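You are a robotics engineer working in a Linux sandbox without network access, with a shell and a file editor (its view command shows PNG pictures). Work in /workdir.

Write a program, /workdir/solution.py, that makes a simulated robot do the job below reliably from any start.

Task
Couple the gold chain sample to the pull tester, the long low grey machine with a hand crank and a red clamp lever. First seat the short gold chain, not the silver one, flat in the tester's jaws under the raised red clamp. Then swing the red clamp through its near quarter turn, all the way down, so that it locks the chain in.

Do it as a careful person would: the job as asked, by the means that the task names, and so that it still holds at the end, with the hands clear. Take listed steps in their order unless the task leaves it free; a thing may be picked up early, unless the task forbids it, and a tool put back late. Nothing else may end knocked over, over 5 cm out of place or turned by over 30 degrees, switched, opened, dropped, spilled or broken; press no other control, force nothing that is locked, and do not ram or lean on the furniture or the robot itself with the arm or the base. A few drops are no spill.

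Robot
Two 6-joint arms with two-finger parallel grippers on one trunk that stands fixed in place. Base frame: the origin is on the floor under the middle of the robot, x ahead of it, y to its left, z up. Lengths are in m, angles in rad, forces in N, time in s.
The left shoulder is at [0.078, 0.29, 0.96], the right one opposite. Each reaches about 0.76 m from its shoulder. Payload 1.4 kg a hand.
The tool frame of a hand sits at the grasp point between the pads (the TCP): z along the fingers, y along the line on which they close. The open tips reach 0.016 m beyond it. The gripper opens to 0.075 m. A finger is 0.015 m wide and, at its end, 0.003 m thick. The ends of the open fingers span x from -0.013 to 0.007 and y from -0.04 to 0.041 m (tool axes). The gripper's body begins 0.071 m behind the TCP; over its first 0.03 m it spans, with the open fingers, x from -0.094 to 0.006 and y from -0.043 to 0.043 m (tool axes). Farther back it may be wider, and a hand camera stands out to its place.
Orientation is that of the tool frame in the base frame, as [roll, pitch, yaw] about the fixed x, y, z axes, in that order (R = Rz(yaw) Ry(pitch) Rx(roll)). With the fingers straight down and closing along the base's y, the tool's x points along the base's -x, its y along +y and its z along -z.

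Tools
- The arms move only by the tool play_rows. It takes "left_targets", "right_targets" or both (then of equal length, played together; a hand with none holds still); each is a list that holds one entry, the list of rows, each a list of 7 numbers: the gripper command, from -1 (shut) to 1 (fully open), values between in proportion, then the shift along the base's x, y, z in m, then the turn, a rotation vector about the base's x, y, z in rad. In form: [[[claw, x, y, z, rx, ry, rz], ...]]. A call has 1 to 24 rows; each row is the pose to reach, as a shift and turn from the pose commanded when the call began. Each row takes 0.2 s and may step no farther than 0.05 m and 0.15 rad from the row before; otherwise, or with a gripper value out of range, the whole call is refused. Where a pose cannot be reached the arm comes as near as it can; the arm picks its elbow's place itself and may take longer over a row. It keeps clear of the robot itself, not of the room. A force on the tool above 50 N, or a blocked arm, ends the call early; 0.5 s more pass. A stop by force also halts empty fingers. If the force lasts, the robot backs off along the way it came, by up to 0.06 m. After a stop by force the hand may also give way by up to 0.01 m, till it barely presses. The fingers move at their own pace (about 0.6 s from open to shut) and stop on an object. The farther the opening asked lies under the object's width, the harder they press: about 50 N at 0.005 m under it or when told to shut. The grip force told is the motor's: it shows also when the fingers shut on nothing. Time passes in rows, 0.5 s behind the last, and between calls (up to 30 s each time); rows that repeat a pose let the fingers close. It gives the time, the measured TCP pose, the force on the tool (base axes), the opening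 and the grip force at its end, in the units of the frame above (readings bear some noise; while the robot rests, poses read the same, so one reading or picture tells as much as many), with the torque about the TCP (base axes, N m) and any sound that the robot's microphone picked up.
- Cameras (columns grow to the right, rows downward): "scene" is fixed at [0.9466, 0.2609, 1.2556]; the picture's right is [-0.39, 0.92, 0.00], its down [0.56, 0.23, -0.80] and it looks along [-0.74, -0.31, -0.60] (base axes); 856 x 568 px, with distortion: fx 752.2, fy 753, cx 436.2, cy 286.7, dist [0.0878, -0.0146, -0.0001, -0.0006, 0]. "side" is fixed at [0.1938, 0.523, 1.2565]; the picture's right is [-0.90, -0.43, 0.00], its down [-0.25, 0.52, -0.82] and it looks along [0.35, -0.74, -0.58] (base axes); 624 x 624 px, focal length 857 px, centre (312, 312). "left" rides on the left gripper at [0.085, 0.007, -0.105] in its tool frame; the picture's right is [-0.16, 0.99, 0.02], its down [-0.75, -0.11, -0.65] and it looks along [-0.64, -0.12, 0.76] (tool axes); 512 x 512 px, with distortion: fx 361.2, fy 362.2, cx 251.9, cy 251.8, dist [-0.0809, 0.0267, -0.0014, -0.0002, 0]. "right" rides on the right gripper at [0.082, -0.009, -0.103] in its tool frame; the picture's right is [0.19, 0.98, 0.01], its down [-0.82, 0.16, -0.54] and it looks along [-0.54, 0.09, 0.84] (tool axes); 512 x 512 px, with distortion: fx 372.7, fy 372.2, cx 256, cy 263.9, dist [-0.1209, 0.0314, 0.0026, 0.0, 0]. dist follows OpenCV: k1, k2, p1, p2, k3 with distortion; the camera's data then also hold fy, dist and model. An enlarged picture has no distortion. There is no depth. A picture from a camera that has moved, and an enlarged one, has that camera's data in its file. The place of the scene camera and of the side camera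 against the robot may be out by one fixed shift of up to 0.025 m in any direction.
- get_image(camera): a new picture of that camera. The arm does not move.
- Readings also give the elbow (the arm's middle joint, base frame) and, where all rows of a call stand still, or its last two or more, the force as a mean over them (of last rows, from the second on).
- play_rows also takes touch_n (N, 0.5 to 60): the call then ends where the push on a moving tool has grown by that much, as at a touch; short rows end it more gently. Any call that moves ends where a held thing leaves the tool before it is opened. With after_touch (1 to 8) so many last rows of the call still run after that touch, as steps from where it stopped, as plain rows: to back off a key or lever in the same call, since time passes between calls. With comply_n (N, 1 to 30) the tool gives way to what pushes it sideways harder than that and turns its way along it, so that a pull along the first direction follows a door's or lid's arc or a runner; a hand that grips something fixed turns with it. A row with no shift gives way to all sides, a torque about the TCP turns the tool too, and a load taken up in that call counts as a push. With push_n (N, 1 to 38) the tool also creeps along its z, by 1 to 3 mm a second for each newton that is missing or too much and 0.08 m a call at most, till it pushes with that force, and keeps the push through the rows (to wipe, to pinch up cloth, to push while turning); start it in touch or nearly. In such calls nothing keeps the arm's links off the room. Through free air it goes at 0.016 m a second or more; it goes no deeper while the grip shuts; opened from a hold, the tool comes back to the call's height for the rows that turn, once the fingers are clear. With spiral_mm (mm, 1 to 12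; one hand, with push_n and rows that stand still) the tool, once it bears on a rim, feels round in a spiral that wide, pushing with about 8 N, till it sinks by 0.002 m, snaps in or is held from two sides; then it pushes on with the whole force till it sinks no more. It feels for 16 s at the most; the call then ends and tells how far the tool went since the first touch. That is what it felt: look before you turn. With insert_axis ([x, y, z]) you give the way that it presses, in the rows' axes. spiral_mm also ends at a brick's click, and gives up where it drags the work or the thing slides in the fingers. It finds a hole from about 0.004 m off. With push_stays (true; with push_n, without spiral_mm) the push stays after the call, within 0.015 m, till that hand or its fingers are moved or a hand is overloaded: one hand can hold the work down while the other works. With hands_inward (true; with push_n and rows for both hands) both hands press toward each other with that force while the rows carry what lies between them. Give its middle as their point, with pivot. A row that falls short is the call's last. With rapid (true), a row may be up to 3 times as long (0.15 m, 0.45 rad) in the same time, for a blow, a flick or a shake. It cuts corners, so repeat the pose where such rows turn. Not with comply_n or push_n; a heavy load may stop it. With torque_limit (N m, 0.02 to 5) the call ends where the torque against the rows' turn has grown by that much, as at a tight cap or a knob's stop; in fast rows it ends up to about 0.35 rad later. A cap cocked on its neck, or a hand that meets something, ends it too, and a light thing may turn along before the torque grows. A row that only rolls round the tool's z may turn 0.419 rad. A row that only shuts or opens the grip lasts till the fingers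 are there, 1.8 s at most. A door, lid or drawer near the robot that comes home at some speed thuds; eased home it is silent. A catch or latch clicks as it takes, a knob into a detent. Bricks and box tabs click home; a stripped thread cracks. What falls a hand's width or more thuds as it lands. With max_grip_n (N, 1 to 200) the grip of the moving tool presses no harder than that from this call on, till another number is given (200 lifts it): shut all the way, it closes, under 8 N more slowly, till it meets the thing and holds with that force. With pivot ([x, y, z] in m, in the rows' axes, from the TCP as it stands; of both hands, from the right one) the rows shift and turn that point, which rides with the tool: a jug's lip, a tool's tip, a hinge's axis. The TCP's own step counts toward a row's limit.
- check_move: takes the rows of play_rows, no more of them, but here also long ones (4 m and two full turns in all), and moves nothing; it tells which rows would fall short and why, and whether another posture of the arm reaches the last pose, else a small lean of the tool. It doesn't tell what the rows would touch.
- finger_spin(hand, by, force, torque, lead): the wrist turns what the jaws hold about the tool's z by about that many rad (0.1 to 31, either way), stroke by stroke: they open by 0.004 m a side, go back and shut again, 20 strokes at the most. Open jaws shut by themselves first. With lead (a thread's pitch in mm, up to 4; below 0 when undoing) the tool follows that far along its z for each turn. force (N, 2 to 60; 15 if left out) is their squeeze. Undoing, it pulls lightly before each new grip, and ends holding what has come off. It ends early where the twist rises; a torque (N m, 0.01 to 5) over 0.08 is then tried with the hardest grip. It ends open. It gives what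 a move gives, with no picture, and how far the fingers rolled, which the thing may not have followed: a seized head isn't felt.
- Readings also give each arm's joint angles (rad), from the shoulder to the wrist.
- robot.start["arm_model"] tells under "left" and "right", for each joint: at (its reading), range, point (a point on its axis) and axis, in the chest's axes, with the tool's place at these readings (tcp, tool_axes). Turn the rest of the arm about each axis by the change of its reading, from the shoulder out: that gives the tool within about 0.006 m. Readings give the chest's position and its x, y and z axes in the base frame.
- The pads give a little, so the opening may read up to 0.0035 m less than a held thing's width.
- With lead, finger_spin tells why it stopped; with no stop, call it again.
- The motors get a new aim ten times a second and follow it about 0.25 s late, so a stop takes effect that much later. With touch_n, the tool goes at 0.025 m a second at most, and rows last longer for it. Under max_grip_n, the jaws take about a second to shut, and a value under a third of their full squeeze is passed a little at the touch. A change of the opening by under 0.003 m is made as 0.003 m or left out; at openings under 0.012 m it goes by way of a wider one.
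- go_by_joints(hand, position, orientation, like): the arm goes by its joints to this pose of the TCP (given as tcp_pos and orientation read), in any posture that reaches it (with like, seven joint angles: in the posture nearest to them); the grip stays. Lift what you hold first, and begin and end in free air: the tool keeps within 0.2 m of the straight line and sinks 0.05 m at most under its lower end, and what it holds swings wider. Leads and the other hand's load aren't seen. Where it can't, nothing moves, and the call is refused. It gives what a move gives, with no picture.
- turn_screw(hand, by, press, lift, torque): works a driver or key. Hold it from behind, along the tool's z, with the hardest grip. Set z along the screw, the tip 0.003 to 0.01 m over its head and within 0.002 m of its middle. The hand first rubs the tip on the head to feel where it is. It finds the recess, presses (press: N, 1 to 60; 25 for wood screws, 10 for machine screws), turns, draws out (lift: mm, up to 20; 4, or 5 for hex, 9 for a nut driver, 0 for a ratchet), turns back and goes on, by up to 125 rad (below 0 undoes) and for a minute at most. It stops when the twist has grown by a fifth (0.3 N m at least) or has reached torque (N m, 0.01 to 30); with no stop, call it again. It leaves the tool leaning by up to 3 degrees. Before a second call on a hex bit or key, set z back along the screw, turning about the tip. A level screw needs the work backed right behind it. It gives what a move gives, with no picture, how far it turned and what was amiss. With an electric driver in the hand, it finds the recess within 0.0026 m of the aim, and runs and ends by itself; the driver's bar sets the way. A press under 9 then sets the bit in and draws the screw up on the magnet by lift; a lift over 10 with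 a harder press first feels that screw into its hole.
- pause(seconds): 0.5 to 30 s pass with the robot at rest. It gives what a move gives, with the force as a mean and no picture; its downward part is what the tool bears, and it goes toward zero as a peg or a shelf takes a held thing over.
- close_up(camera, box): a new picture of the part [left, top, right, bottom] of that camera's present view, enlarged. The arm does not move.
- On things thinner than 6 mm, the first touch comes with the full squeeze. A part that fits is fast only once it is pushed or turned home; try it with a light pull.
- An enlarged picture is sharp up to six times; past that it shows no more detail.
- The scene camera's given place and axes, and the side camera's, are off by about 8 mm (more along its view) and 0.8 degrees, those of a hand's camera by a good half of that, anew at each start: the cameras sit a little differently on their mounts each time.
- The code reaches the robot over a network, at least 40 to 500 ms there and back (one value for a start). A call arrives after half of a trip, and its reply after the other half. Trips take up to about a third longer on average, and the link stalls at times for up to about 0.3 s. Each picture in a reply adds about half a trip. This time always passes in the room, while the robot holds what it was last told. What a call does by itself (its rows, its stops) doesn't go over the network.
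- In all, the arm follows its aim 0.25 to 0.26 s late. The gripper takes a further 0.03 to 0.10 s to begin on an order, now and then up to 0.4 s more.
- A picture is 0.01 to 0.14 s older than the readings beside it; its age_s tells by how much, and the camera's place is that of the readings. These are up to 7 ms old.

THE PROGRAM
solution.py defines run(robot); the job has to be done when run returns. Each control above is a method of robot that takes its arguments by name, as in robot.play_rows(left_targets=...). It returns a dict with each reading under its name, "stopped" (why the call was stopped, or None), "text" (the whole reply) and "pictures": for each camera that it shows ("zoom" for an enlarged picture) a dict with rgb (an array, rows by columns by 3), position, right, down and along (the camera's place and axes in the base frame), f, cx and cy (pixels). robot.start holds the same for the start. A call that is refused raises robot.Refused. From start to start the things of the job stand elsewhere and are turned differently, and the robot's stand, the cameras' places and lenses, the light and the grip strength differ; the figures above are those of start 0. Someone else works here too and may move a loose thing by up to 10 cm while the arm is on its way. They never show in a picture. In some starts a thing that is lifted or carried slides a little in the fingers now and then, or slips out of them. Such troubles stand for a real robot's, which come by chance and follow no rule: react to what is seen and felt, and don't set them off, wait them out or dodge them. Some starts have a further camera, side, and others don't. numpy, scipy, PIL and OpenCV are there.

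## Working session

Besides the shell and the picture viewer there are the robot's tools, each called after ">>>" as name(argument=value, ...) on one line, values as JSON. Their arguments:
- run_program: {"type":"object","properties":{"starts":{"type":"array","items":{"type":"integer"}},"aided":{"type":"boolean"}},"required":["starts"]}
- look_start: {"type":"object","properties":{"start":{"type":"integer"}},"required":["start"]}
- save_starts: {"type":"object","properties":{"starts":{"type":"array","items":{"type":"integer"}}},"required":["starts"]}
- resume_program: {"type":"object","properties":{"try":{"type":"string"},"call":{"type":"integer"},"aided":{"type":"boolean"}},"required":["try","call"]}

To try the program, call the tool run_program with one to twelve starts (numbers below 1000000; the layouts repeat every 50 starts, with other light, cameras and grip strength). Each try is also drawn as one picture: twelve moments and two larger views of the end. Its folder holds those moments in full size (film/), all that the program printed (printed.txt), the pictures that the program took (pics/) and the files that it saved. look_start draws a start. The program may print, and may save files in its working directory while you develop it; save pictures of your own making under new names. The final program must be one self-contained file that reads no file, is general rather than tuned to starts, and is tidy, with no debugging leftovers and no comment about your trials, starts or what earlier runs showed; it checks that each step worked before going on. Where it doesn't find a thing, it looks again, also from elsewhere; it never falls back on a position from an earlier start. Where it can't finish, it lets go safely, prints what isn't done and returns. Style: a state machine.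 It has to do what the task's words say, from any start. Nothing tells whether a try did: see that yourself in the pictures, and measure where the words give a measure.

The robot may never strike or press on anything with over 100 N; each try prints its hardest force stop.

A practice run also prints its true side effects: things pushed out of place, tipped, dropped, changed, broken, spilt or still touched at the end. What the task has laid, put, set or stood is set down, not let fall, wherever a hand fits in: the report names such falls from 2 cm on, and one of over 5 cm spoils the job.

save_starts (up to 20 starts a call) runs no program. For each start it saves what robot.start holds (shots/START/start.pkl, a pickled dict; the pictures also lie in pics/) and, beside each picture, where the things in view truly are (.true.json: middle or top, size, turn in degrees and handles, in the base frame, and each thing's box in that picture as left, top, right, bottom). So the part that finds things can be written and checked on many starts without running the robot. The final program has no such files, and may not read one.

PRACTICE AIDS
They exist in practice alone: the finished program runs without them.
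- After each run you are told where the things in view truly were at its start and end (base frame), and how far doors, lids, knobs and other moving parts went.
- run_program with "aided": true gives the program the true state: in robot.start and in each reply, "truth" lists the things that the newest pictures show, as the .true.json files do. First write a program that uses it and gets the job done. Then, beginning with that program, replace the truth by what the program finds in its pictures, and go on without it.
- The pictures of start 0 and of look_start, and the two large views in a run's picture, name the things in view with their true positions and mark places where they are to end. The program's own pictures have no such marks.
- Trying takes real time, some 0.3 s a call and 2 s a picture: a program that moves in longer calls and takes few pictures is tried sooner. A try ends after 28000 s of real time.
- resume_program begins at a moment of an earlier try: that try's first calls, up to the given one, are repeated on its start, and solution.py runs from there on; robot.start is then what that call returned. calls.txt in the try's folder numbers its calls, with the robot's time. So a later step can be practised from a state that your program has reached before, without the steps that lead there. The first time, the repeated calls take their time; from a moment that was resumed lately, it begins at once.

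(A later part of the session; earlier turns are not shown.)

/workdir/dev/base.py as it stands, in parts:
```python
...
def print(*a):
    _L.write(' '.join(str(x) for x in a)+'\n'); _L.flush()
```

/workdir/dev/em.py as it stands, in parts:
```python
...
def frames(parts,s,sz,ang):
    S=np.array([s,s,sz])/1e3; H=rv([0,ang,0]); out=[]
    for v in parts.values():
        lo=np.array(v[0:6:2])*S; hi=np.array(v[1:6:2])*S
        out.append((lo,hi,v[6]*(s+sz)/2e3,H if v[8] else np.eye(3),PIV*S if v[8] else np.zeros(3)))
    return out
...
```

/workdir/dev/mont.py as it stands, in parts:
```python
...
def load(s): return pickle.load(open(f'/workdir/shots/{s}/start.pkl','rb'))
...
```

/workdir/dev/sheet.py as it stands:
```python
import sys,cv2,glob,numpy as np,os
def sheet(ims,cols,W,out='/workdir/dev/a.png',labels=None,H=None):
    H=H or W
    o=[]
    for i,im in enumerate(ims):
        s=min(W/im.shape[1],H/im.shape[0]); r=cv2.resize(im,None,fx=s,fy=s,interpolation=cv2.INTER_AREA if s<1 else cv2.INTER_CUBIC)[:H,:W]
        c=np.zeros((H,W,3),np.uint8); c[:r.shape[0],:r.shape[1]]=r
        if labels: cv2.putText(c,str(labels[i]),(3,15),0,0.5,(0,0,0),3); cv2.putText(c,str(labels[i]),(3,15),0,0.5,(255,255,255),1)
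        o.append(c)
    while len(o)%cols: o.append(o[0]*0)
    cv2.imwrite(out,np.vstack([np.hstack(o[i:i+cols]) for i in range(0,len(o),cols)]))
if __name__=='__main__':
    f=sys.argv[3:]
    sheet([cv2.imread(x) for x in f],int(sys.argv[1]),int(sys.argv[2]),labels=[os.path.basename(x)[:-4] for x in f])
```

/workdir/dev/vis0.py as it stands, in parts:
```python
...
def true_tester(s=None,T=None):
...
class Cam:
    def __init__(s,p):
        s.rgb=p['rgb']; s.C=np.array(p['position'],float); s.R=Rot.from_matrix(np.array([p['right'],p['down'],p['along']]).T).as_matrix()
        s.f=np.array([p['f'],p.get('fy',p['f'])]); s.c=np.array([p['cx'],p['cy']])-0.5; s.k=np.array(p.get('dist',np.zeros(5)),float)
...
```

```bash
mkdir -p /workdir/src; cd /workdir/src; cat > a_geometry.py <<'E'
"""Seat the gold chain in the pull tester's jaws and swing the red clamp down on it.

The job is a state machine (class Job). All planning is done in the tester's frame: the origin
is the middle of the seat, x points away from the robot, y along the machine toward its gauge,
z up. Every picture is registered on a box model of the tester, which also calibrates the arms.
"""
import itertools

import cv2
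import numpy as np
from scipy.spatial.transform import Rotation

MM = 0.001
DEG = np.pi / 180
X, Y, Z = np.eye(3)


# ---------------------------------------------------------------------------- poses and cameras

def pose(shift=(0, 0, 0), turn=(0, 0, 0)):
    """4 x 4 pose (or a stack of them) from a shift and a rotation vector."""
    shift, turn = np.broadcast_arrays(np.asarray(shift, float), np.asarray(turn, float))
    out = np.zeros(shift.shape[:-1] + (4, 4))
    out[..., :3, :3] = Rotation.from_rotvec(turn.copy()).as_matrix()
    out[..., :3, 3] = shift
    out[..., 3, 3] = 1
    return out


def turned(axis, angle):
    return pose(turn=np.multiply.outer(angle, axis))


def turn_of(frame):
    return Rotation.from_matrix(frame[..., :3, :3]).as_rotvec()


def inverse(frame):
    return np.linalg.inv(frame)


def carry(frame, points):
    """Points given in a frame (or in each of a stack of frames), seen from outside it."""
    points = np.asarray(points, float)
    origin = frame[..., :3, 3] if points.ndim == 1 else frame[..., None, :3, 3]
    return points @ np.swapaxes(frame[..., :3, :3], -1, -2) + origin


def difference(goal, start):
    """Shift and turn, in the outer axes, that lead from one pose to another."""
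    return np.concatenate([goal[..., :3, 3] - start[..., :3, 3], turn_of(goal @ inverse(start))], -1)


def advanced(start, step):
    """The pose that a shift and turn, in the outer axes, lead to."""
    out = pose(turn=step[..., 3:]) @ start
    out[..., :3, 3] = start[..., :3, 3] + step[..., :3]
    return out


def length(vectors):
    return np.linalg.norm(vectors, axis=-1)


def unit(vectors):
    return vectors / np.maximum(length(vectors), 1e-12)[..., None]


def grid(*values):
    return np.array(list(itertools.product(*values)), float)


def sample(image, pixels, border=cv2.BORDER_REPLICATE):
    """Values of a picture at a two-dimensional array of pixel positions."""
    return cv2.remap(image, np.clip(pixels, -9999, 9999).astype(np.float32), None,
                     cv2.INTER_LINEAR, borderMode=border)


def log_colour(rgb):
    return np.log(np.asarray(rgb, np.float32) + 15)


class View:
    """One picture with its lens."""

    def __init__(self, picture):
        self.rgb = np.ascontiguousarray(picture["rgb"], np.uint8)
        self.focal = np.array([picture["f"], picture.get("fy", picture["f"])], float)
        self.centre = np.array([picture["cx"], picture["cy"]]) - 0.5
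        self.dist = np.array(picture.get("dist", np.zeros(5)), float)
        axes = np.array([picture["right"], picture["down"], picture["along"]], float).T
        self.told = pose(picture["position"], turn_of(axes))  # base frame, as reported
        self.pose = None                                      # tester frame, once registered
        self.clear = np.ones(self.rgb.shape[:2], np.float32)  # 0 where the fingers are
        self.arm = None                                       # the arm that the camera rides on
        self.locked = False                                   # whether the tester's model fitted

    def project(self, points, frame=None):
        """Pixels of points, for the camera at the given pose (by default its registered one)."""
        local = carry(inverse(self.pose if frame is None else frame), points)
        depth = np.maximum(local[..., 2], 1e-4)
        x, y = local[..., 0] / depth, local[..., 1] / depth
        k1, k2, p1, p2 = self.dist[:4]
        r2 = np.minimum(x * x + y * y, 2.0)
        gain = 1 + r2 * (k1 + r2 * k2) + 2 * np.clip(p1 * y + p2 * x, -0.1, 0.1)
        return np.stack([x * gain + p2 * r2, y * gain + p1 * r2], -1) * self.focal + self.centre

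    def shows(self, pixels):
        return sample(self.clear, pixels, cv2.BORDER_CONSTANT) > 0.99


E
cat > b_tester.py <<'E'
# ---------------------------------------------------------------------------- the tester's shape

BLACK, GREY, STEEL = (40, 40, 40), (105, 110, 115), (120, 116, 110)
BLUE, WHITE, RED, BENCH = (35, 80, 160), (190, 195, 175), (190, 45, 50), (190, 145, 40)

# Rounded boxes in mm at scale 1: x range, y range, z range, radius of the edges, colour.
FIXED_PARTS = {
    "plate": (-56.8, 62.2, -210.2, 210.2, -48.6, -40.6, 0.8, BLACK),
    "bed": (-37.4, 42.6, -185.7, 185.7, -40.3, 0.2, 3.3, GREY),
    "gauge": (-32.6, 37.9, 70.4, 180.6, 0.8, 45.7, 9.2, BLUE),
    "headstock": (-32.3, 37.6, -183.2, -148.0, 0.2, 71.1, 3.1, GREY),
    "fixed jaw": (-22.2, 27.5, 47.7, 68.3, 0.6, 20.2, 0.6, STEEL),
    "moving jaw": (-22.1, 27.3, -74.4, -50.3, 0.3, 37.0, 1.3, STEEL),
    "left post": (30.5, 42.5, 29.8, 40.4, -0.5, 23.4, 2.2, STEEL),
    "right post": (30.5, 42.5, -40.4, -29.8, -0.5, 23.4, 2.2, STEEL),
    "label": (-38.1, -38.0, -70.4, 70.4, -31.7, -8.9, 0.0, WHITE),
    "display": (-16.6, 5.8, 105.2, 165.7, 47.9, 48.0, 0.0, WHITE),
    "bezel": (-20.0, 9.4, 101.6, 169.2, 45.9, 47.5, 0.0, BLACK),
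    "switch plate": (-4.2, 29.5, 74.5, 96.2, 46.1, 47.0, 0.0, BLACK),
    "switch": (0.0, 26.0, 78.0, 92.0, 48.2, 57.0, 2.0, RED),
    "spindle": (-2.5, 7.5, -148.0, -74.4, 24.0, 34.0, 4.9, STEEL),
    "crank": (-10.0, 16.0, -252.0, -183.2, -14.0, 61.0, 6.0, BLACK),
    "left bolt": (-53.0, -37.0, 190.0, 206.0, -40.6, -33.0, 3.0, STEEL),
    "right bolt": (-53.0, -37.0, -206.0, -190.0, -40.6, -33.0, 3.0, STEEL),
}
# The clamp's parts, measured from its hinge with the clamp shut.
CLAMP_PARTS = {
    "left bar": (-58.6, -9.9, 27.8, 38.6, -10.0, 0.6, 0.2, BLACK),
    "right bar": (-58.6, -9.9, -38.6, -27.8, -10.0, 0.6, 0.2, BLACK),
    "cross bar": (-67.9, -56.7, -42.2, 42.2, 0.0, 7.6, 1.3, BLACK),
    "stem": (-80.0, -66.0, -5.0, 5.0, 2.0, 9.0, 1.5, BLACK),
    "handle": (-91.0, -77.6, -30.0, 30.0, 7.2, 20.6, 6.7, RED),
}
ROUGH_PARTS = ("switch", "spindle", "crank", "left bolt", "right bolt", "stem")  # edges unused
PART_NAMES = list(FIXED_PARTS) + list(CLAMP_PARTS)
HINGE = np.array([37.1, 0.0, 16.1]) * MM
HANDLE = np.array([-84.3, 0.0, 13.9]) * MM
HANDLE_LENGTH = 60 * MM
CLAMP_RAISED = 80 * DEG
CHAIN_SIZE = np.array([82.0, 13.0, 6.0]) * MM
LINK_PITCH = 11 * MM


class Tester:
    """The tester's boxes at a horizontal scale, a vertical scale and an angle of the clamp."""

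    def __init__(self, wide, tall, clamp):
        parts = list(FIXED_PARTS.values()) + list(CLAMP_PARTS.values())
        sizes = np.array([part[:7] for part in parts]) * MM
        self.scale = np.array([wide, wide, tall])
        self.low, self.high = sizes[:, 0:6:2] * self.scale, sizes[:, 1:6:2] * self.scale
        self.radius = sizes[:, 6] * (wide + tall) / 2
        self.colours = log_colour([part[7] for part in parts] + [BENCH])
        self.frames = np.array([np.eye(4)] * len(FIXED_PARTS) + [self.hinge(clamp)] * len(CLAMP_PARTS))
        self.bench = self.low[PART_NAMES.index("plate"), 2]
        self.ledge = self.high[PART_NAMES.index("plate"), 2]
        self.chain = CHAIN_SIZE * self.scale

    def hinge(self, angle):
        return pose(HINGE * self.scale) @ turned(Y, angle)

    def handle(self, angle):
        return carry(self.hinge(angle), HANDLE * self.scale)

    def cast(self, eye, points):
        """For each part and point: how far (1 = at the point) the line of sight gets into it."""
        turns = self.frames[:, :3, :3]
        start = (eye - self.frames[:, None, :3, 3]) @ turns
        way = (points - eye) @ turns
        way[np.abs(way) < 1e-9] = 1e-9
        trim = 0.15 * self.radius[:, None]
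        a = ((self.low + trim)[:, None] - start) / way
        b = ((self.high - trim)[:, None] - start) / way
        enter, leave = np.minimum(a, b).max(-1), np.maximum(a, b).min(-1)
        return np.where((enter <= leave) & (enter > 0), enter, np.inf)

    def distance(self, points):
        """Distance of points from the nearest part or the bench; negative inside."""
        nearest = points[..., 2] - self.bench
        for frame, low, high in zip(self.frames, self.low, self.high):
            out = np.abs(carry(inverse(frame), points) - (low + high) / 2) - (high - low) / 2
            nearest = np.minimum(nearest, length(np.maximum(out, 0)) + np.minimum(out.max(-1), 0))
        return nearest

    def outline(self, view):
        """Samples of the parts' visible outlines, as a dict of arrays; None if there are few."""
        eye = view.pose[:3, 3]
        used = [i for i, name in enumerate(PART_NAMES) if name not in ROUGH_PARTS]
        part, axis, first, second = grid(used, range(3), (-1, 1), (-1, 1)).astype(int).T
        along = np.eye(3)[axis]
        side = np.roll(along, 1, 1) * first[:, None] + np.roll(along, 2, 1) * second[:, None]
        half = (self.high - self.low)[part] / 2 - self.radius[part, None]
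        middle = (self.high + self.low)[part] / 2 + side * half
        sight = middle - carry(inverse(self.frames), eye)[part]
        outward = unit(np.cross(along, sight))
        outward *= np.sign((outward * side).sum(1))[:, None]
        span = 2 * (half * along).sum(1)
        count = np.clip(span * view.focal[0] / length(sight) / 7, 2, 40).astype(int)
        count *= (outward * side >= 0).all(1) & (span > 6 * MM)

        edge = np.repeat(np.arange(len(count)), count)
        share = np.concatenate([(np.arange(n) + 0.5) / n - 0.5 for n in count if n])
        part = part[edge]
        local = (middle[edge] + outward[edge] * self.radius[part, None]
                 + along[edge] * (span[edge] * share)[:, None])
        turns, origins = self.frames[part, :3, :3], self.frames[part, :3, 3]
        along, outward, points, heights = (np.einsum("nij,nj->ni", turns, v)
                                           for v in (along[edge], outward[edge], local, local * Z))
        points, heights = points + origins, heights + origins * Z

        depth = np.maximum((points - eye) @ view.pose[:3, 2], 1e-3)
        step = np.maximum(1.5 * depth / view.focal[0], 0.6 * MM + 0.3 * self.radius[part])
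        step = step[:, None] * outward
        inside, outside = self.cast(eye, points - step), self.cast(eye, points + step)
        own = (part, np.arange(len(part)))
        inside[own], outside[own] = np.minimum(inside[own], 1), np.inf
        behind = np.where(np.isfinite(outside.min(0)), outside.argmin(0), -1)
        pixels = view.project(points)
        seen = ((depth > 0.03) & view.shows(pixels[None])[0] & (inside.argmin(0) == part)
                & (outside.min(0) > 1 - 12 * MM / depth))
        if seen.sum() < 10:
            return None
        normals = unit(view.project(points + along * 1e-4) - pixels)[:, ::-1] * [1, -1]
        normals *= np.sign(((view.project(points + step) - pixels) * normals).sum(1))[:, None]
        found = dict(part=part, pixels=pixels, normals=normals,
                     per_wide=(points - heights) / self.scale[0], per_tall=heights / self.scale[2],
                     contrast=self.colours[behind] - self.colours[part])
        return {name: values[seen] for name, values in found.items()}


def find_edges(view, outline, reach):
    """For each outline sample: how far along its normal the picture's edge lies, and a weight."""
    image = cv2.GaussianBlur(log_colour(view.rgb), (0, 0), max(0.7, reach / 12))
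    pixels, normals, contrast = outline["pixels"], outline["normals"], outline["contrast"]
    stride = 0.5 if reach < 5 else 1.0
    steps = np.arange(-reach - 2 * stride, reach + 2.1 * stride, stride)
    line = pixels[:, None] + steps[:, None] * normals[:, None]
    tangents = (normals[:, ::-1] * [1, -1])[:, None]
    profile = np.mean([sample(image, line + k * tangents) for k in (-2, 0, 2)], 0)
    slope = np.gradient(profile, stride, axis=1)
    signed = length(contrast) > 0.5
    score = np.where(signed[:, None], (slope * unit(contrast)[:, None]).sum(2), length(slope))
    before, here, after = score[:, :-2], score[:, 1:-1], score[:, 2:]
    peaks = here * ((here >= before) & (here > after)) * np.exp(-0.5 * (steps[1:-1] / reach) ** 2)
    peaks *= view.shows(line[:, 1:-1])
    best = (np.arange(len(peaks)), peaks.argmax(1))
    curve = np.minimum(before[best] - 2 * here[best] + after[best], -1e-6)
    offset = steps[1:-1][best[1]] + stride * np.clip((before[best] - after[best]) / (2 * curve), -1, 1)
    weight = np.clip(peaks[best] / 0.15, 0, 1) * (peaks[best] > 0.03) * np.where(signed, 1, 0.5)
    return offset, weight


def edges_met(view, outline):
    """Which outline samples lie on an edge of the picture."""
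    offset, weight = find_edges(view, outline, 3)
    return (weight > 0) & (np.abs(offset) < 1.3)


def gauge_sightings(view):
    """Pixel and apparent size of each blue blob that frames a pale display."""
    hsv = cv2.cvtColor(cv2.GaussianBlur(view.rgb, (0, 0), 0.8), cv2.COLOR_RGB2HSV)
    blue = cv2.inRange(hsv, (98, 100, 30), (124, 255, 255))
    blue = cv2.morphologyEx(blue, cv2.MORPH_OPEN, np.ones((2, 2), np.uint8))
    found = []
    for contour in cv2.findContours(blue, cv2.RETR_EXTERNAL, cv2.CHAIN_APPROX_SIMPLE)[0]:
        if cv2.contourArea(contour) < 150:
            continue
        hull = cv2.fillConvexPoly(np.zeros_like(blue), cv2.convexHull(contour), 1) > 0
        green = view.rgb[..., 1]
        pale = hull & (hsv[..., 1] < 90) & (green > 1.5 * np.median(green[hull & (blue > 0)]))
        count, _, stats, centres = cv2.connectedComponentsWithStats(pale.astype(np.uint8))
        if count > 1:
            largest = 1 + stats[1:, cv2.CC_STAT_AREA].argmax()
            if 0.03 < stats[largest, cv2.CC_STAT_AREA] / hull.sum() < 0.3:
                found.append((centres[largest], np.sqrt(hull.sum())))
    return sorted(found, key=lambda sighting: -sighting[1])[:3]


E
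cat > c_arm.py <<'E'
# ---------------------------------------------------------------------------- the arms

FULL_OPENING = 75 * MM
FINGERTIP = np.array([1.0, 0.0, 16.0]) * MM  # tool frame, midway between the tips
DOWNWARD = turned(Y, np.pi)
MOVING_JOINTS = [0, 1, 3, 4, 5, 6]
# A finger in the tool frame, in mm: z, its thickness there, and x of its slanted edge.
FINGER = np.array([(-58, 24.0, -88), (-50, 24.0, -70), (-30, 15.6, -45), (-20, 11.2, -35),
                   (-10, 7.5, -26), (0, 5.7, -17.5), (13, 3.3, -6), (16, 2.0, -3)]) * MM
FINGER_BACK = 6 * MM  # x of its straight edge


def finger_section(z):
    return np.interp(z, FINGER[:, 0], FINGER[:, 1]), np.interp(z, FINGER[:, 0], FINGER[:, 2])


def both_fingers(points, opening):
    """Points of one finger, measured from its pad, placed on each of the two."""
    points = np.asarray(points) + Y * opening / 2
    return np.array([points, points * [1, -1, 1]])


def hand_spheres(opening):
    """Centres and radii of spheres that cover the hand, all but the ends of its fingers."""
    finger = []
    for z in np.arange(-58, 3, 12) * MM:
        thick, slant = finger_section(z)
        finger += [(x, thick - 2 * MM, z) for x in np.linspace(slant, FINGER_BACK, 4)]
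    groups = [(both_fingers(finger, opening).reshape(-1, 3), 2),
              (grid(np.linspace(-86, -2, 6), (-38, 0, 38), (-76, -92)) * MM, 9),
              (grid([-42], [0], (-120, -150)) * MM, 36),
              (grid([-42], [0], (-190, -240)) * MM, 55),
              (grid((20, 45, 70), [0], [-120]) * MM, 12),
              (grid([93], [0], [-117]) * MM, 27)]
    return (np.concatenate([centres for centres, _ in groups]),
            np.concatenate([np.full(len(centres), radius * MM) for centres, radius in groups]))


class Arm:
    """One arm as its motors know it: kinematics, readings, rows and the camera on its hand."""

    def __init__(self, robot, hand):
        self.robot, self.hand = robot, hand
        self.side = 1 if hand == "left" else -1
        model = robot.start["arm_model"][hand]
        chest = np.array(robot.start["chest position"])
        self.home_joints = np.array(model["at"])[MOVING_JOINTS]
        self.limits = np.array(model["range"])[MOVING_JOINTS].T
        self.points = np.array(model["point"])[MOVING_JOINTS] + chest
        self.axes = unit(np.array(model["axis"])[MOVING_JOINTS])
        self.home = pose(model["tcp"] + chest, turn_of(np.array(model["tool_axes"]).T))
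        self.read(robot.start)
        self.command = self.pose.copy()
        self.asked_opening = self.opening
        self.finger_views = []
        self.camera_error = np.zeros(3)
        self.view = self.mount = None

    def read(self, reply):
        turn = Rotation.from_euler("xyz", reply[self.hand + "_orientation"]).as_rotvec()
        self.pose = pose(reply[self.hand + "_tcp_pos"], turn)
        self.joints = np.array(reply[self.hand + "_joint angles"])[MOVING_JOINTS]
        self.opening = reply[self.hand + "_opening"]
        self.force = np.array(reply[self.hand + "_force"])

    def forward(self, joints):
        """Tool pose at the given joint angles."""
        out = np.eye(4)
        for i, (point, axis) in enumerate(zip(self.points, self.axes)):
            out = out @ pose(point) @ turned(axis, joints[..., i] - self.home_joints[i]) @ pose(-point)
        return out @ self.home

    def solve(self, tool):
        """Joint angles (elbow up) of tool poses, and whether the arm is long enough for them."""
        base, shoulder, elbow, wrist, _, roll = self.points
        roll_axis = self.axes[5]
        knuckle = roll + roll_axis * ((self.points[4] - roll) @ roll_axis)
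        upper, fore, link = length(np.diff([shoulder, elbow, wrist, knuckle], axis=0))

        def angles(frame):
            way = carry(frame @ inverse(self.home), knuckle) - base
            heading = np.arctan2(way[..., 1], way[..., 0])
            local = (turned(Z, -heading) @ frame @ DOWNWARD)[..., :3, :3]
            pitch = np.arctan2(local[..., 0, 2], local[..., 2, 2])
            sway = -np.arcsin(np.clip(local[..., 1, 2], -1, 1))
            spin = np.arctan2(local[..., 1, 0], local[..., 1, 1])
            out = length(way[..., :2]) - length((shoulder - base)[:2]) + link * np.sin(pitch)
            up = way[..., 2] - (shoulder - base)[2] + link * np.cos(pitch)
            cosine = (out ** 2 + up ** 2 - upper ** 2 - fore ** 2) / (2 * upper * fore)
            bend = np.arccos(np.clip(cosine, -1, 1))
            lean = np.arctan2(out, up) - np.arctan2(fore * np.sin(bend), upper + fore * np.cos(bend))
            return np.stack([heading, lean, bend, pitch - lean - bend, sway, spin], -1)

        ahead = np.cross(self.axes[3], wrist - knuckle)
        signs = np.sign([self.axes[0, 2], 1, 1, 1, self.axes[4] @ ahead, -roll_axis @ self.home[:3, 2]])
        wanted = angles(tool)
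        return self.home_joints + signs * (wanted - angles(self.home)), wanted[..., 2]

    def allows(self, joints, bend, spare):
        """Whether postures keep so many rad from the joints' ends and from a straight elbow."""
        within = (joints > self.limits[0] + spare) & (joints < self.limits[1] - spare)
        return within.all(-1) & (bend > 0.15 + 3 * spare)

    def play(self, poses, opening=None, **options):
        """Command these tool poses, one a row. False if the arm was stopped or fell short."""
        if opening is not None:
            self.asked_opening = opening
        claw = float(np.clip(2 * self.asked_opening / FULL_OPENING - 1, -1, 1))
        for first in range(0, len(poses), 20):
            batch = np.array(poses[first:first + 20])
            rows = [[claw] + row for row in difference(batch, self.command).tolist()]
            reply = self.robot.play_rows(**{self.hand + "_targets": [rows]}, **options)
            self.read(reply)
            if reply["stopped"] or "out of reach" in reply["text"]:
                self.command = self.pose.copy()
                return False
            self.command = batch[-1]
        return True

    def line(self, goal, stride):
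        """Rows along the straight way from the commanded pose to a goal."""
        step = difference(goal, self.command)
        count = int(max(length(step[:3]) / stride, length(step[3:]) / 0.1)) + 1
        return list(advanced(self.command, np.outer(np.arange(1, count + 1) / count, step)))

    def set_fingers(self, opening, **options):
        rows = 2 + int(3 * abs(opening - self.opening) / FULL_OPENING)
        return self.play([self.command] * rows, opening, **options)

    def adopt(self, picture):
        """A view of this hand's camera, with the camera placed by the fingers that it sees."""
        view = View(picture)
        view.arm = self
        told = inverse(self.pose) @ view.told
        if self.opening > 0.03 and len(self.finger_views) < 6:
            self.finger_views.append((view, told, self.opening))
            self.locate_camera()
        self.view, self.mount = view, pose(self.camera_error) @ told
        finger = [(x, y, z) for z, thick, slant in FINGER for y in (0, thick) for x in (FINGER_BACK, slant)]
        body = grid((-90, 8), (-55, 55), (-58, -95)) * MM
        for points in [*both_fingers(finger, self.opening), body]:
            corners = view.project(points, self.mount).round().astype(np.int32)
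            cv2.fillConvexPoly(view.clear, cv2.convexHull(corners), 0)
        view.clear = cv2.erode(view.clear, np.ones((7, 7), np.uint8))
        return view

    def locate_camera(self):
        """Find the shift of the camera that lays the fingers' outline on their edges."""
        heights = np.linspace(-28, 13, 12) * MM
        thick, slant = finger_section(heights)
        outer = np.c_[np.full(12, FINGER_BACK), thick, heights]
        inner = np.c_[slant, np.zeros(12), heights][7:]
        end = grid([5.5], (0.6, 1.1, 1.6), [16]) * MM
        outward = np.array([Y] * len(outer) + [-Y] * len(inner) + [Z] * len(end))
        edge = np.concatenate([outer, inner, end])
        shift = np.zeros(3)
        for stride, count in ((1.5 * MM, 11), (0.5 * MM, 4), (0.15 * MM, 4)):
            shifts = shift + grid(*[np.arange(-count, count + 1) * stride] * 3)
            score = 0
            for view, told, opening in self.finger_views:
                image = cv2.GaussianBlur(log_colour(view.rgb.max(2)), (0, 0), max(0.7, stride / MM))
                out, inside = (
                    sample(image, view.project(
                        both_fingers(edge + sign * max(stride, 0.5 * MM) * outward, opening)
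                        .reshape(-1, 3) - shifts[:, None], told))
                    for sign in (1, -1))
                score = score + np.tanh(1.5 * (out - inside)).sum(1)
            shift = shifts[score.argmax()]
        self.camera_error = shift


E
cat > d_scene.py <<'E'
# ---------------------------------------------------------------------------- registration

class Scene:
    """Kalman filter over the tester's place and size and the errors of the arms' readings."""

    # State: the tester's position, heading and two scales; for each arm six joint offsets and
    # an offset of the hand; and the slack that only the newest picture's camera has.
    ARM = {"left": slice(6, 18), "right": slice(18, 30)}
    SLACK = slice(30, 36)
    TESTER_SPREAD = [0.3, 0.3, 0.3, 10 * DEG, 0.07, 0.08]
    ARM_SPREAD = [0.7 * DEG] * 3 + [2 * DEG, 2 * DEG, 3 * DEG] + [2.5 * MM] * 3 + [0.7 * DEG] * 3
    HAND_SLACK = [1.5 * MM] * 3 + [0.35 * DEG] * 3
    FIXED_SLACK = [20 * MM] * 3 + [1 * DEG] * 3

    def __init__(self):
        self.state = np.zeros(36)
        self.state[4:6] = 1
        self.cover = np.diag(np.square(self.TESTER_SPREAD + 2 * self.ARM_SPREAD + self.HAND_SLACK))
        self.cover[4, 5] = self.cover[5, 4] = 0.7 * self.TESTER_SPREAD[4] * self.TESTER_SPREAD[5]
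        self.slack = {hand: np.zeros(6) for hand in self.ARM}
        self.clamp = CLAMP_RAISED

    @property
    def tester(self):
        return Tester(*self.state[4:6], self.clamp)

    def frame(self, state=None):
        """The tester's frame in the base frame."""
        state = self.state if state is None else state
        return pose(state[..., :3]) @ turned(Z, state[..., 3])

    def hand(self, arm, state=None):
        """Where the tool truly is, in the tester's frame."""
        slack = self.slack[arm.hand] if state is None else state[..., self.SLACK]
        state = self.state if state is None else state
        errors = state[..., self.ARM[arm.hand]]
        bent = arm.forward(arm.joints + errors[..., :6]) @ inverse(arm.forward(arm.joints))
        offset = errors[..., 6:] + slack
        return inverse(self.frame(state)) @ bent @ arm.pose @ pose(offset[..., :3], offset[..., 3:])

    def joints(self, arm, tool, spare=0.06):
        """Joint readings that truly put the tool at these poses, and whether they can be had."""
        errors = self.state[self.ARM[arm.hand]]
        offset = errors[6:] + self.slack[arm.hand]
        joints, bend = arm.solve(self.frame() @ tool @ inverse(pose(offset[:3], offset[3:])))
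        return joints - errors[:6], arm.allows(joints - errors[:6], bend, spare)

    def camera(self, view, state):
        if view.arm:
            return self.hand(view.arm, state) @ view.arm.mount
        slack = state[..., self.SLACK]
        return inverse(self.frame(state)) @ view.told @ pose(slack[..., :3], slack[..., 3:])

    def fit(self, view, guess, reach):
        """Pull the model onto a view's edges: share and number of edges met, state, covariance."""
        prior = np.r_[guess[:30], np.zeros(6)]
        cover = np.zeros((36, 36))
        cover[:30, :30] = self.cover[:30, :30]
        cover[30:, 30:] = np.diag(np.square(self.HAND_SLACK if view.arm else self.FIXED_SLACK))
        known, state = inverse(cover), prior.copy()
        information = known
        for radius in [r for r in (45, 30, 20, 14, 9, 6, 4, 3, 3) if r <= reach] + [0]:
            view.pose = self.camera(view, state)
            outline = Tester(*state[4:6], self.clamp).outline(view)
            if outline is None or np.abs(state[4:6] - 1).max() > 0.3:
                return 0.0, 0, prior, cover
            if not radius:
                met = edges_met(view, outline)
                return met.mean(), met.sum(), state, inverse(information)
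            offset, weight = find_edges(view, outline, radius)
            for softness in (2, 3, 5):
                trials = state + np.vstack([np.zeros(36), 1e-5 * np.eye(36)])
                points = (trials[:, 4, None, None] * outline["per_wide"]
                          + trials[:, 5, None, None] * outline["per_tall"])
                moved = view.project(points, self.camera(view, trials)) - outline["pixels"]
                misses = (moved * outline["normals"]).sum(2) - offset
                slopes = (misses[1:] - misses[0]) / 1e-5
                spread = max(1.0, radius / softness)
                trust = weight / (1 + (misses[0] / spread) ** 2) ** 2 / (2.5 * spread) ** 2
                information = known + (slopes * trust) @ slopes.T
                state -= np.linalg.solve(information,
                                         slopes @ (trust * misses[0]) + known @ (state - prior))

    def accept(self, view, fits, least_share, least_count):
        """Take over the best of some fits, if it is good enough, and place the view by it."""
        share, count, state, cover = max(fits, key=lambda fit: fit[0] * fit[1])
        view.locked = share >= least_share and count >= least_count
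        if view.locked:
            self.state, self.cover = state, cover
        else:
            self.state[self.SLACK] = 0
        if view.arm:
            self.slack[view.arm.hand] = self.state[self.SLACK].copy()
        view.pose = self.camera(view, self.state)
        return view.locked

    def register(self, view):
        """Place a view against the tester, whose place is roughly known."""
        fits = []
        for reach in (14, 30, 45, 6):
            fits.append(self.fit(view, self.state, reach))
            if fits[-1][0] > 0.8:
                break
        return self.accept(view, fits, 0.6, 50)

    def discover(self, view):
        """Look for the tester in a view with no idea of its place, beginning at its blue gauge."""
        fits = []
        for pixel, size in gauge_sightings(view):
            sight = np.r_[(pixel - view.centre) / view.focal, 1] * view.focal[0] / size
            for heading, gauge_size in grid(np.array([0, -9, 9, -20, 20]) * DEG, (0.096, 0.085, 0.108)):
                guess = self.state.copy()
                display = carry(turned(Z, heading), np.reshape(FIXED_PARTS["display"][:6], (3, 2)).mean(1) * MM)
                guess[:4] = [*(carry(view.told, sight * gauge_size) - display), heading]
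                fits.append(self.fit(view, guess, max(14, 0.4 * size)))
                if fits[-1][0] > 0.75 and fits[-1][1] > 150:
                    return self.accept(view, fits[-1:], 0.75, 150)
        return bool(fits) and self.accept(view, fits, 0.65, 120)


E
cat > ../dev/t8.py <<'E'
import sys,pickle,time,glob
sys.path.insert(0,'/workdir/dev')
from vis0 import true_tester
exec(''.join(open(f).read() for f in sorted(glob.glob('/workdir/src/[a-d]_*.py'))))
np.set_printoptions(precision=1,suppress=True,linewidth=200)
class R: pass
for s in range(40):
    r=R(); r.start=pickle.load(open(f'/workdir/shots/{s}/start.pkl','rb')); t=true_tester(s); o=[]; t0=time.time()
    for cam in('left','right','scene','side'):
        sc=Scene()
        if cam in('left','right'):
            a=Arm(r,cam); v=a.adopt(r.start['pictures'][cam])
            q=a.joints+np.random.uniform(-.4,.4,(50,6)); e=abs(a.solve(a.forward(q))[0]-q).max(1); assert np.median(e)<0.005,e
            o.append(str((a.camera_error*1e3).round().astype(int)))
        else: v=View(r.start['pictures'][cam])
        ok=sc.discover(v)
        o.append(f'{cam[:2]} %3.0f %4.1f |'%(length(sc.state[:3]-t[:3])*1e3,(sc.state[3]-t[3])/DEG) if ok else f'{cam[:2]} -{len(gauge_sightings(v))}- |')
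    print(s,*o,'%.1fs'%(time.time()-t0))
E
cd ../dev; export OMP_NUM_THREADS=1; python t8.py
```

```text
0 [ 1 -4  4] le  37 -1.7 | [-2  5  0] ri -2- | sc  60  0.2 | si  66 -0.5 | 1.7s
1 [-4  3  5] le -1- | [1 2 1] ri -0- | sc  39 -0.1 | si  48  0.6 | 0.4s
2 [-1 -6  2] le   8 -0.2 | [-1  2  5] ri -0- | sc  31 -0.1 | si  19 -0.0 | 1.3s
3 [-2  0  4] le  32  0.4 | [  4  -4 -14] ri  34  0.1 | sc  46  0.2 | si 157  0.7 | 0.7s
4 [ 4  1 -3] le  10  0.0 | [0 1 2] ri -0- | sc  27  0.1 | si  19 -0.1 | 0.4s
5 [  5   3 -14] le -2- | [-1  3  2] ri -0- | sc  39 -0.5 | si   9  0.1 | 1.5s
6 [0 2 3] le  38 -1.8 | [-1 -6  8] ri -0- | sc  85 -0.5 | si 102 -0.3 | 1.1s
7 [ 5 -3 -4] le -1- | [ 4 -5  2] ri -0- | sc 104  0.1 | si  72  0.2 | 1.0s
8 [-1  0 -2] le   5  0.5 | [ 4 -3 -1] ri   8  0.4 | sc -1- | si  13 -0.3 | 1.2s
9 [ 3 -2 -2] le -0- | [6 1 0] ri -0- | sc  63  0.6 | si  81  0.3 | 2.2s
10 [4 0 0] le   7  0.9 | [-2  0  2] ri  23 -1.9 | sc  28  0.3 | si  24 -0.2 | 0.6s
11 [-5 -1  4] le  26  2.0 | [ 1 -6 -2] ri -1- | sc  58  0.4 | si -0- | 0.9s
12 [-7  4  0] le -0- | [0 1 8] ri -0- | sc  63 -0.0 | si  67 -0.2 | 0.3s
13 [ 4 -6 -6] le  29  2.1 | [ 2  0 -3] ri  21  2.5 | sc  25 -0.3 | si  41  0.3 | 0.5s
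14 [-1 -3  6] le  35 -3.9 | [ 2 -3 -5] ri -1- | sc -0- | si  49 -0.4 | 0.9s
15 [-2  0  3] le  19 -2.1 | [ 2 -1 -6] ri -0- | sc  47  0.3 | si  32  0.2 | 0.4s
16 [-1 -2 -3] le  22  2.0 | [ 5 -2 -2] ri -0- | sc  42  0.1 | si  30  0.0 | 0.4s
17 [ 0 -2  3] le  21  0.8 | [-12   0  17] ri -0- | sc  25 -0.2 | si  45 -0.3 | 0.4s
18 [-3 -3  6] le -0- | [-4  0 12] ri -0- | sc  36 -0.7 | si  39 -0.8 | 0.3s
19 [-4  0 -2] le -1- | [-1  0 -6] ri -0- | sc  71 -0.1 | si  52 -0.1 | 1.0s
20 [-7 -1  9] le -0- | [ 0 -5  0] ri -1- | sc  65 -0.7 | si  54 -0.2 | 0.8s
21 [ 0 -1  3] le  26 -1.0 | [-1  2  4] ri  23  0.2 | sc  26 -0.1 | si  51  0.5 | 1.5s
22 [ 1 -3 10] le -1- | [-5 -2 -3] ri -0- | sc  57  1.1 | si  33  0.4 | 1.1s
23 [-1  0  7] le  39 -1.8 | [ 4  2 -4] ri -0- | sc  59 -0.3 | si  63 -0.1 | 1.6s
24 [ 5  1 -2] le -0- | [ 0 -4 10] ri -0- | sc  78 -0.3 | si  63  0.2 | 0.4s
25 [ 0  1 -4] le -1- | [-1 -2  7] ri -0- | sc -1- | si  32  0.3 | 1.5s
26 [-8 -2 12] le -1- | [3 2 9] ri -0- | sc  37  0.7 | si  39 -0.6 | 0.9s
27 [ 0 -2  5] le  37 -2.0 | [ 2  2 -4] ri -1- | sc 110 -0.1 | si  59 -0.4 | 1.0s
28 [-7  7  1] le -2- | [3 0 0] ri -0- | sc  45  0.2 | si  30  0.1 | 1.2s
29 [-1  0  2] le  27  0.2 | [ 6 -1 -2] ri  33  0.7 | sc  35 -0.2 | si  73 -0.4 | 1.6s
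30 [-3 -7  5] le -0- | [ 2  5 -6] ri -1- | sc  29  0.5 | si  55  0.1 | 0.3s
31 [ 1  3 11] le -0- | [ 4 -2 -4] ri -0- | sc -2- | si  55 -0.1 | 1.8s
32 [5 5 0] le -0- | [ 4 -2  8] ri -2- | sc  28  0.5 | si  28 -0.7 | 1.4s
33 [-2  0 -6] le -0- | [-1 -1  8] ri -0- | sc  40 -0.4 | si  78  0.2 | 0.7s
34 [ 0  2 -2] le -0- | [-1  7 -9] ri -0- | sc  36  0.3 | si  40  0.2 | 0.3s
35 [ 1  2 -1] le  33 -0.0 | [-1  5  5] ri -0- | sc  72 -0.1 | si  49  0.0 | 0.3s
36 [ 2 -7 -8] le  32 -4.2 | [ 2 -2 -4] ri -0- | sc  46  0.5 | si  29 -0.3 | 0.4s
37 [4 1 4] le  43  0.7 | [ 6 -5 -6] ri -0- | sc  49  0.1 | si  38  0.0 | 0.4s
38 [-1  0  1] le  33  1.6 | [ 2 -1 -5] ri -1- | sc  46 -0.4 | si  38  0.2 | 1.7s
39 [  8  -2 -10] le  14  0.5 | [2 7 2] ri -2- | sc  37 -1.0 | si  34 -0.7 | 1.6s
```

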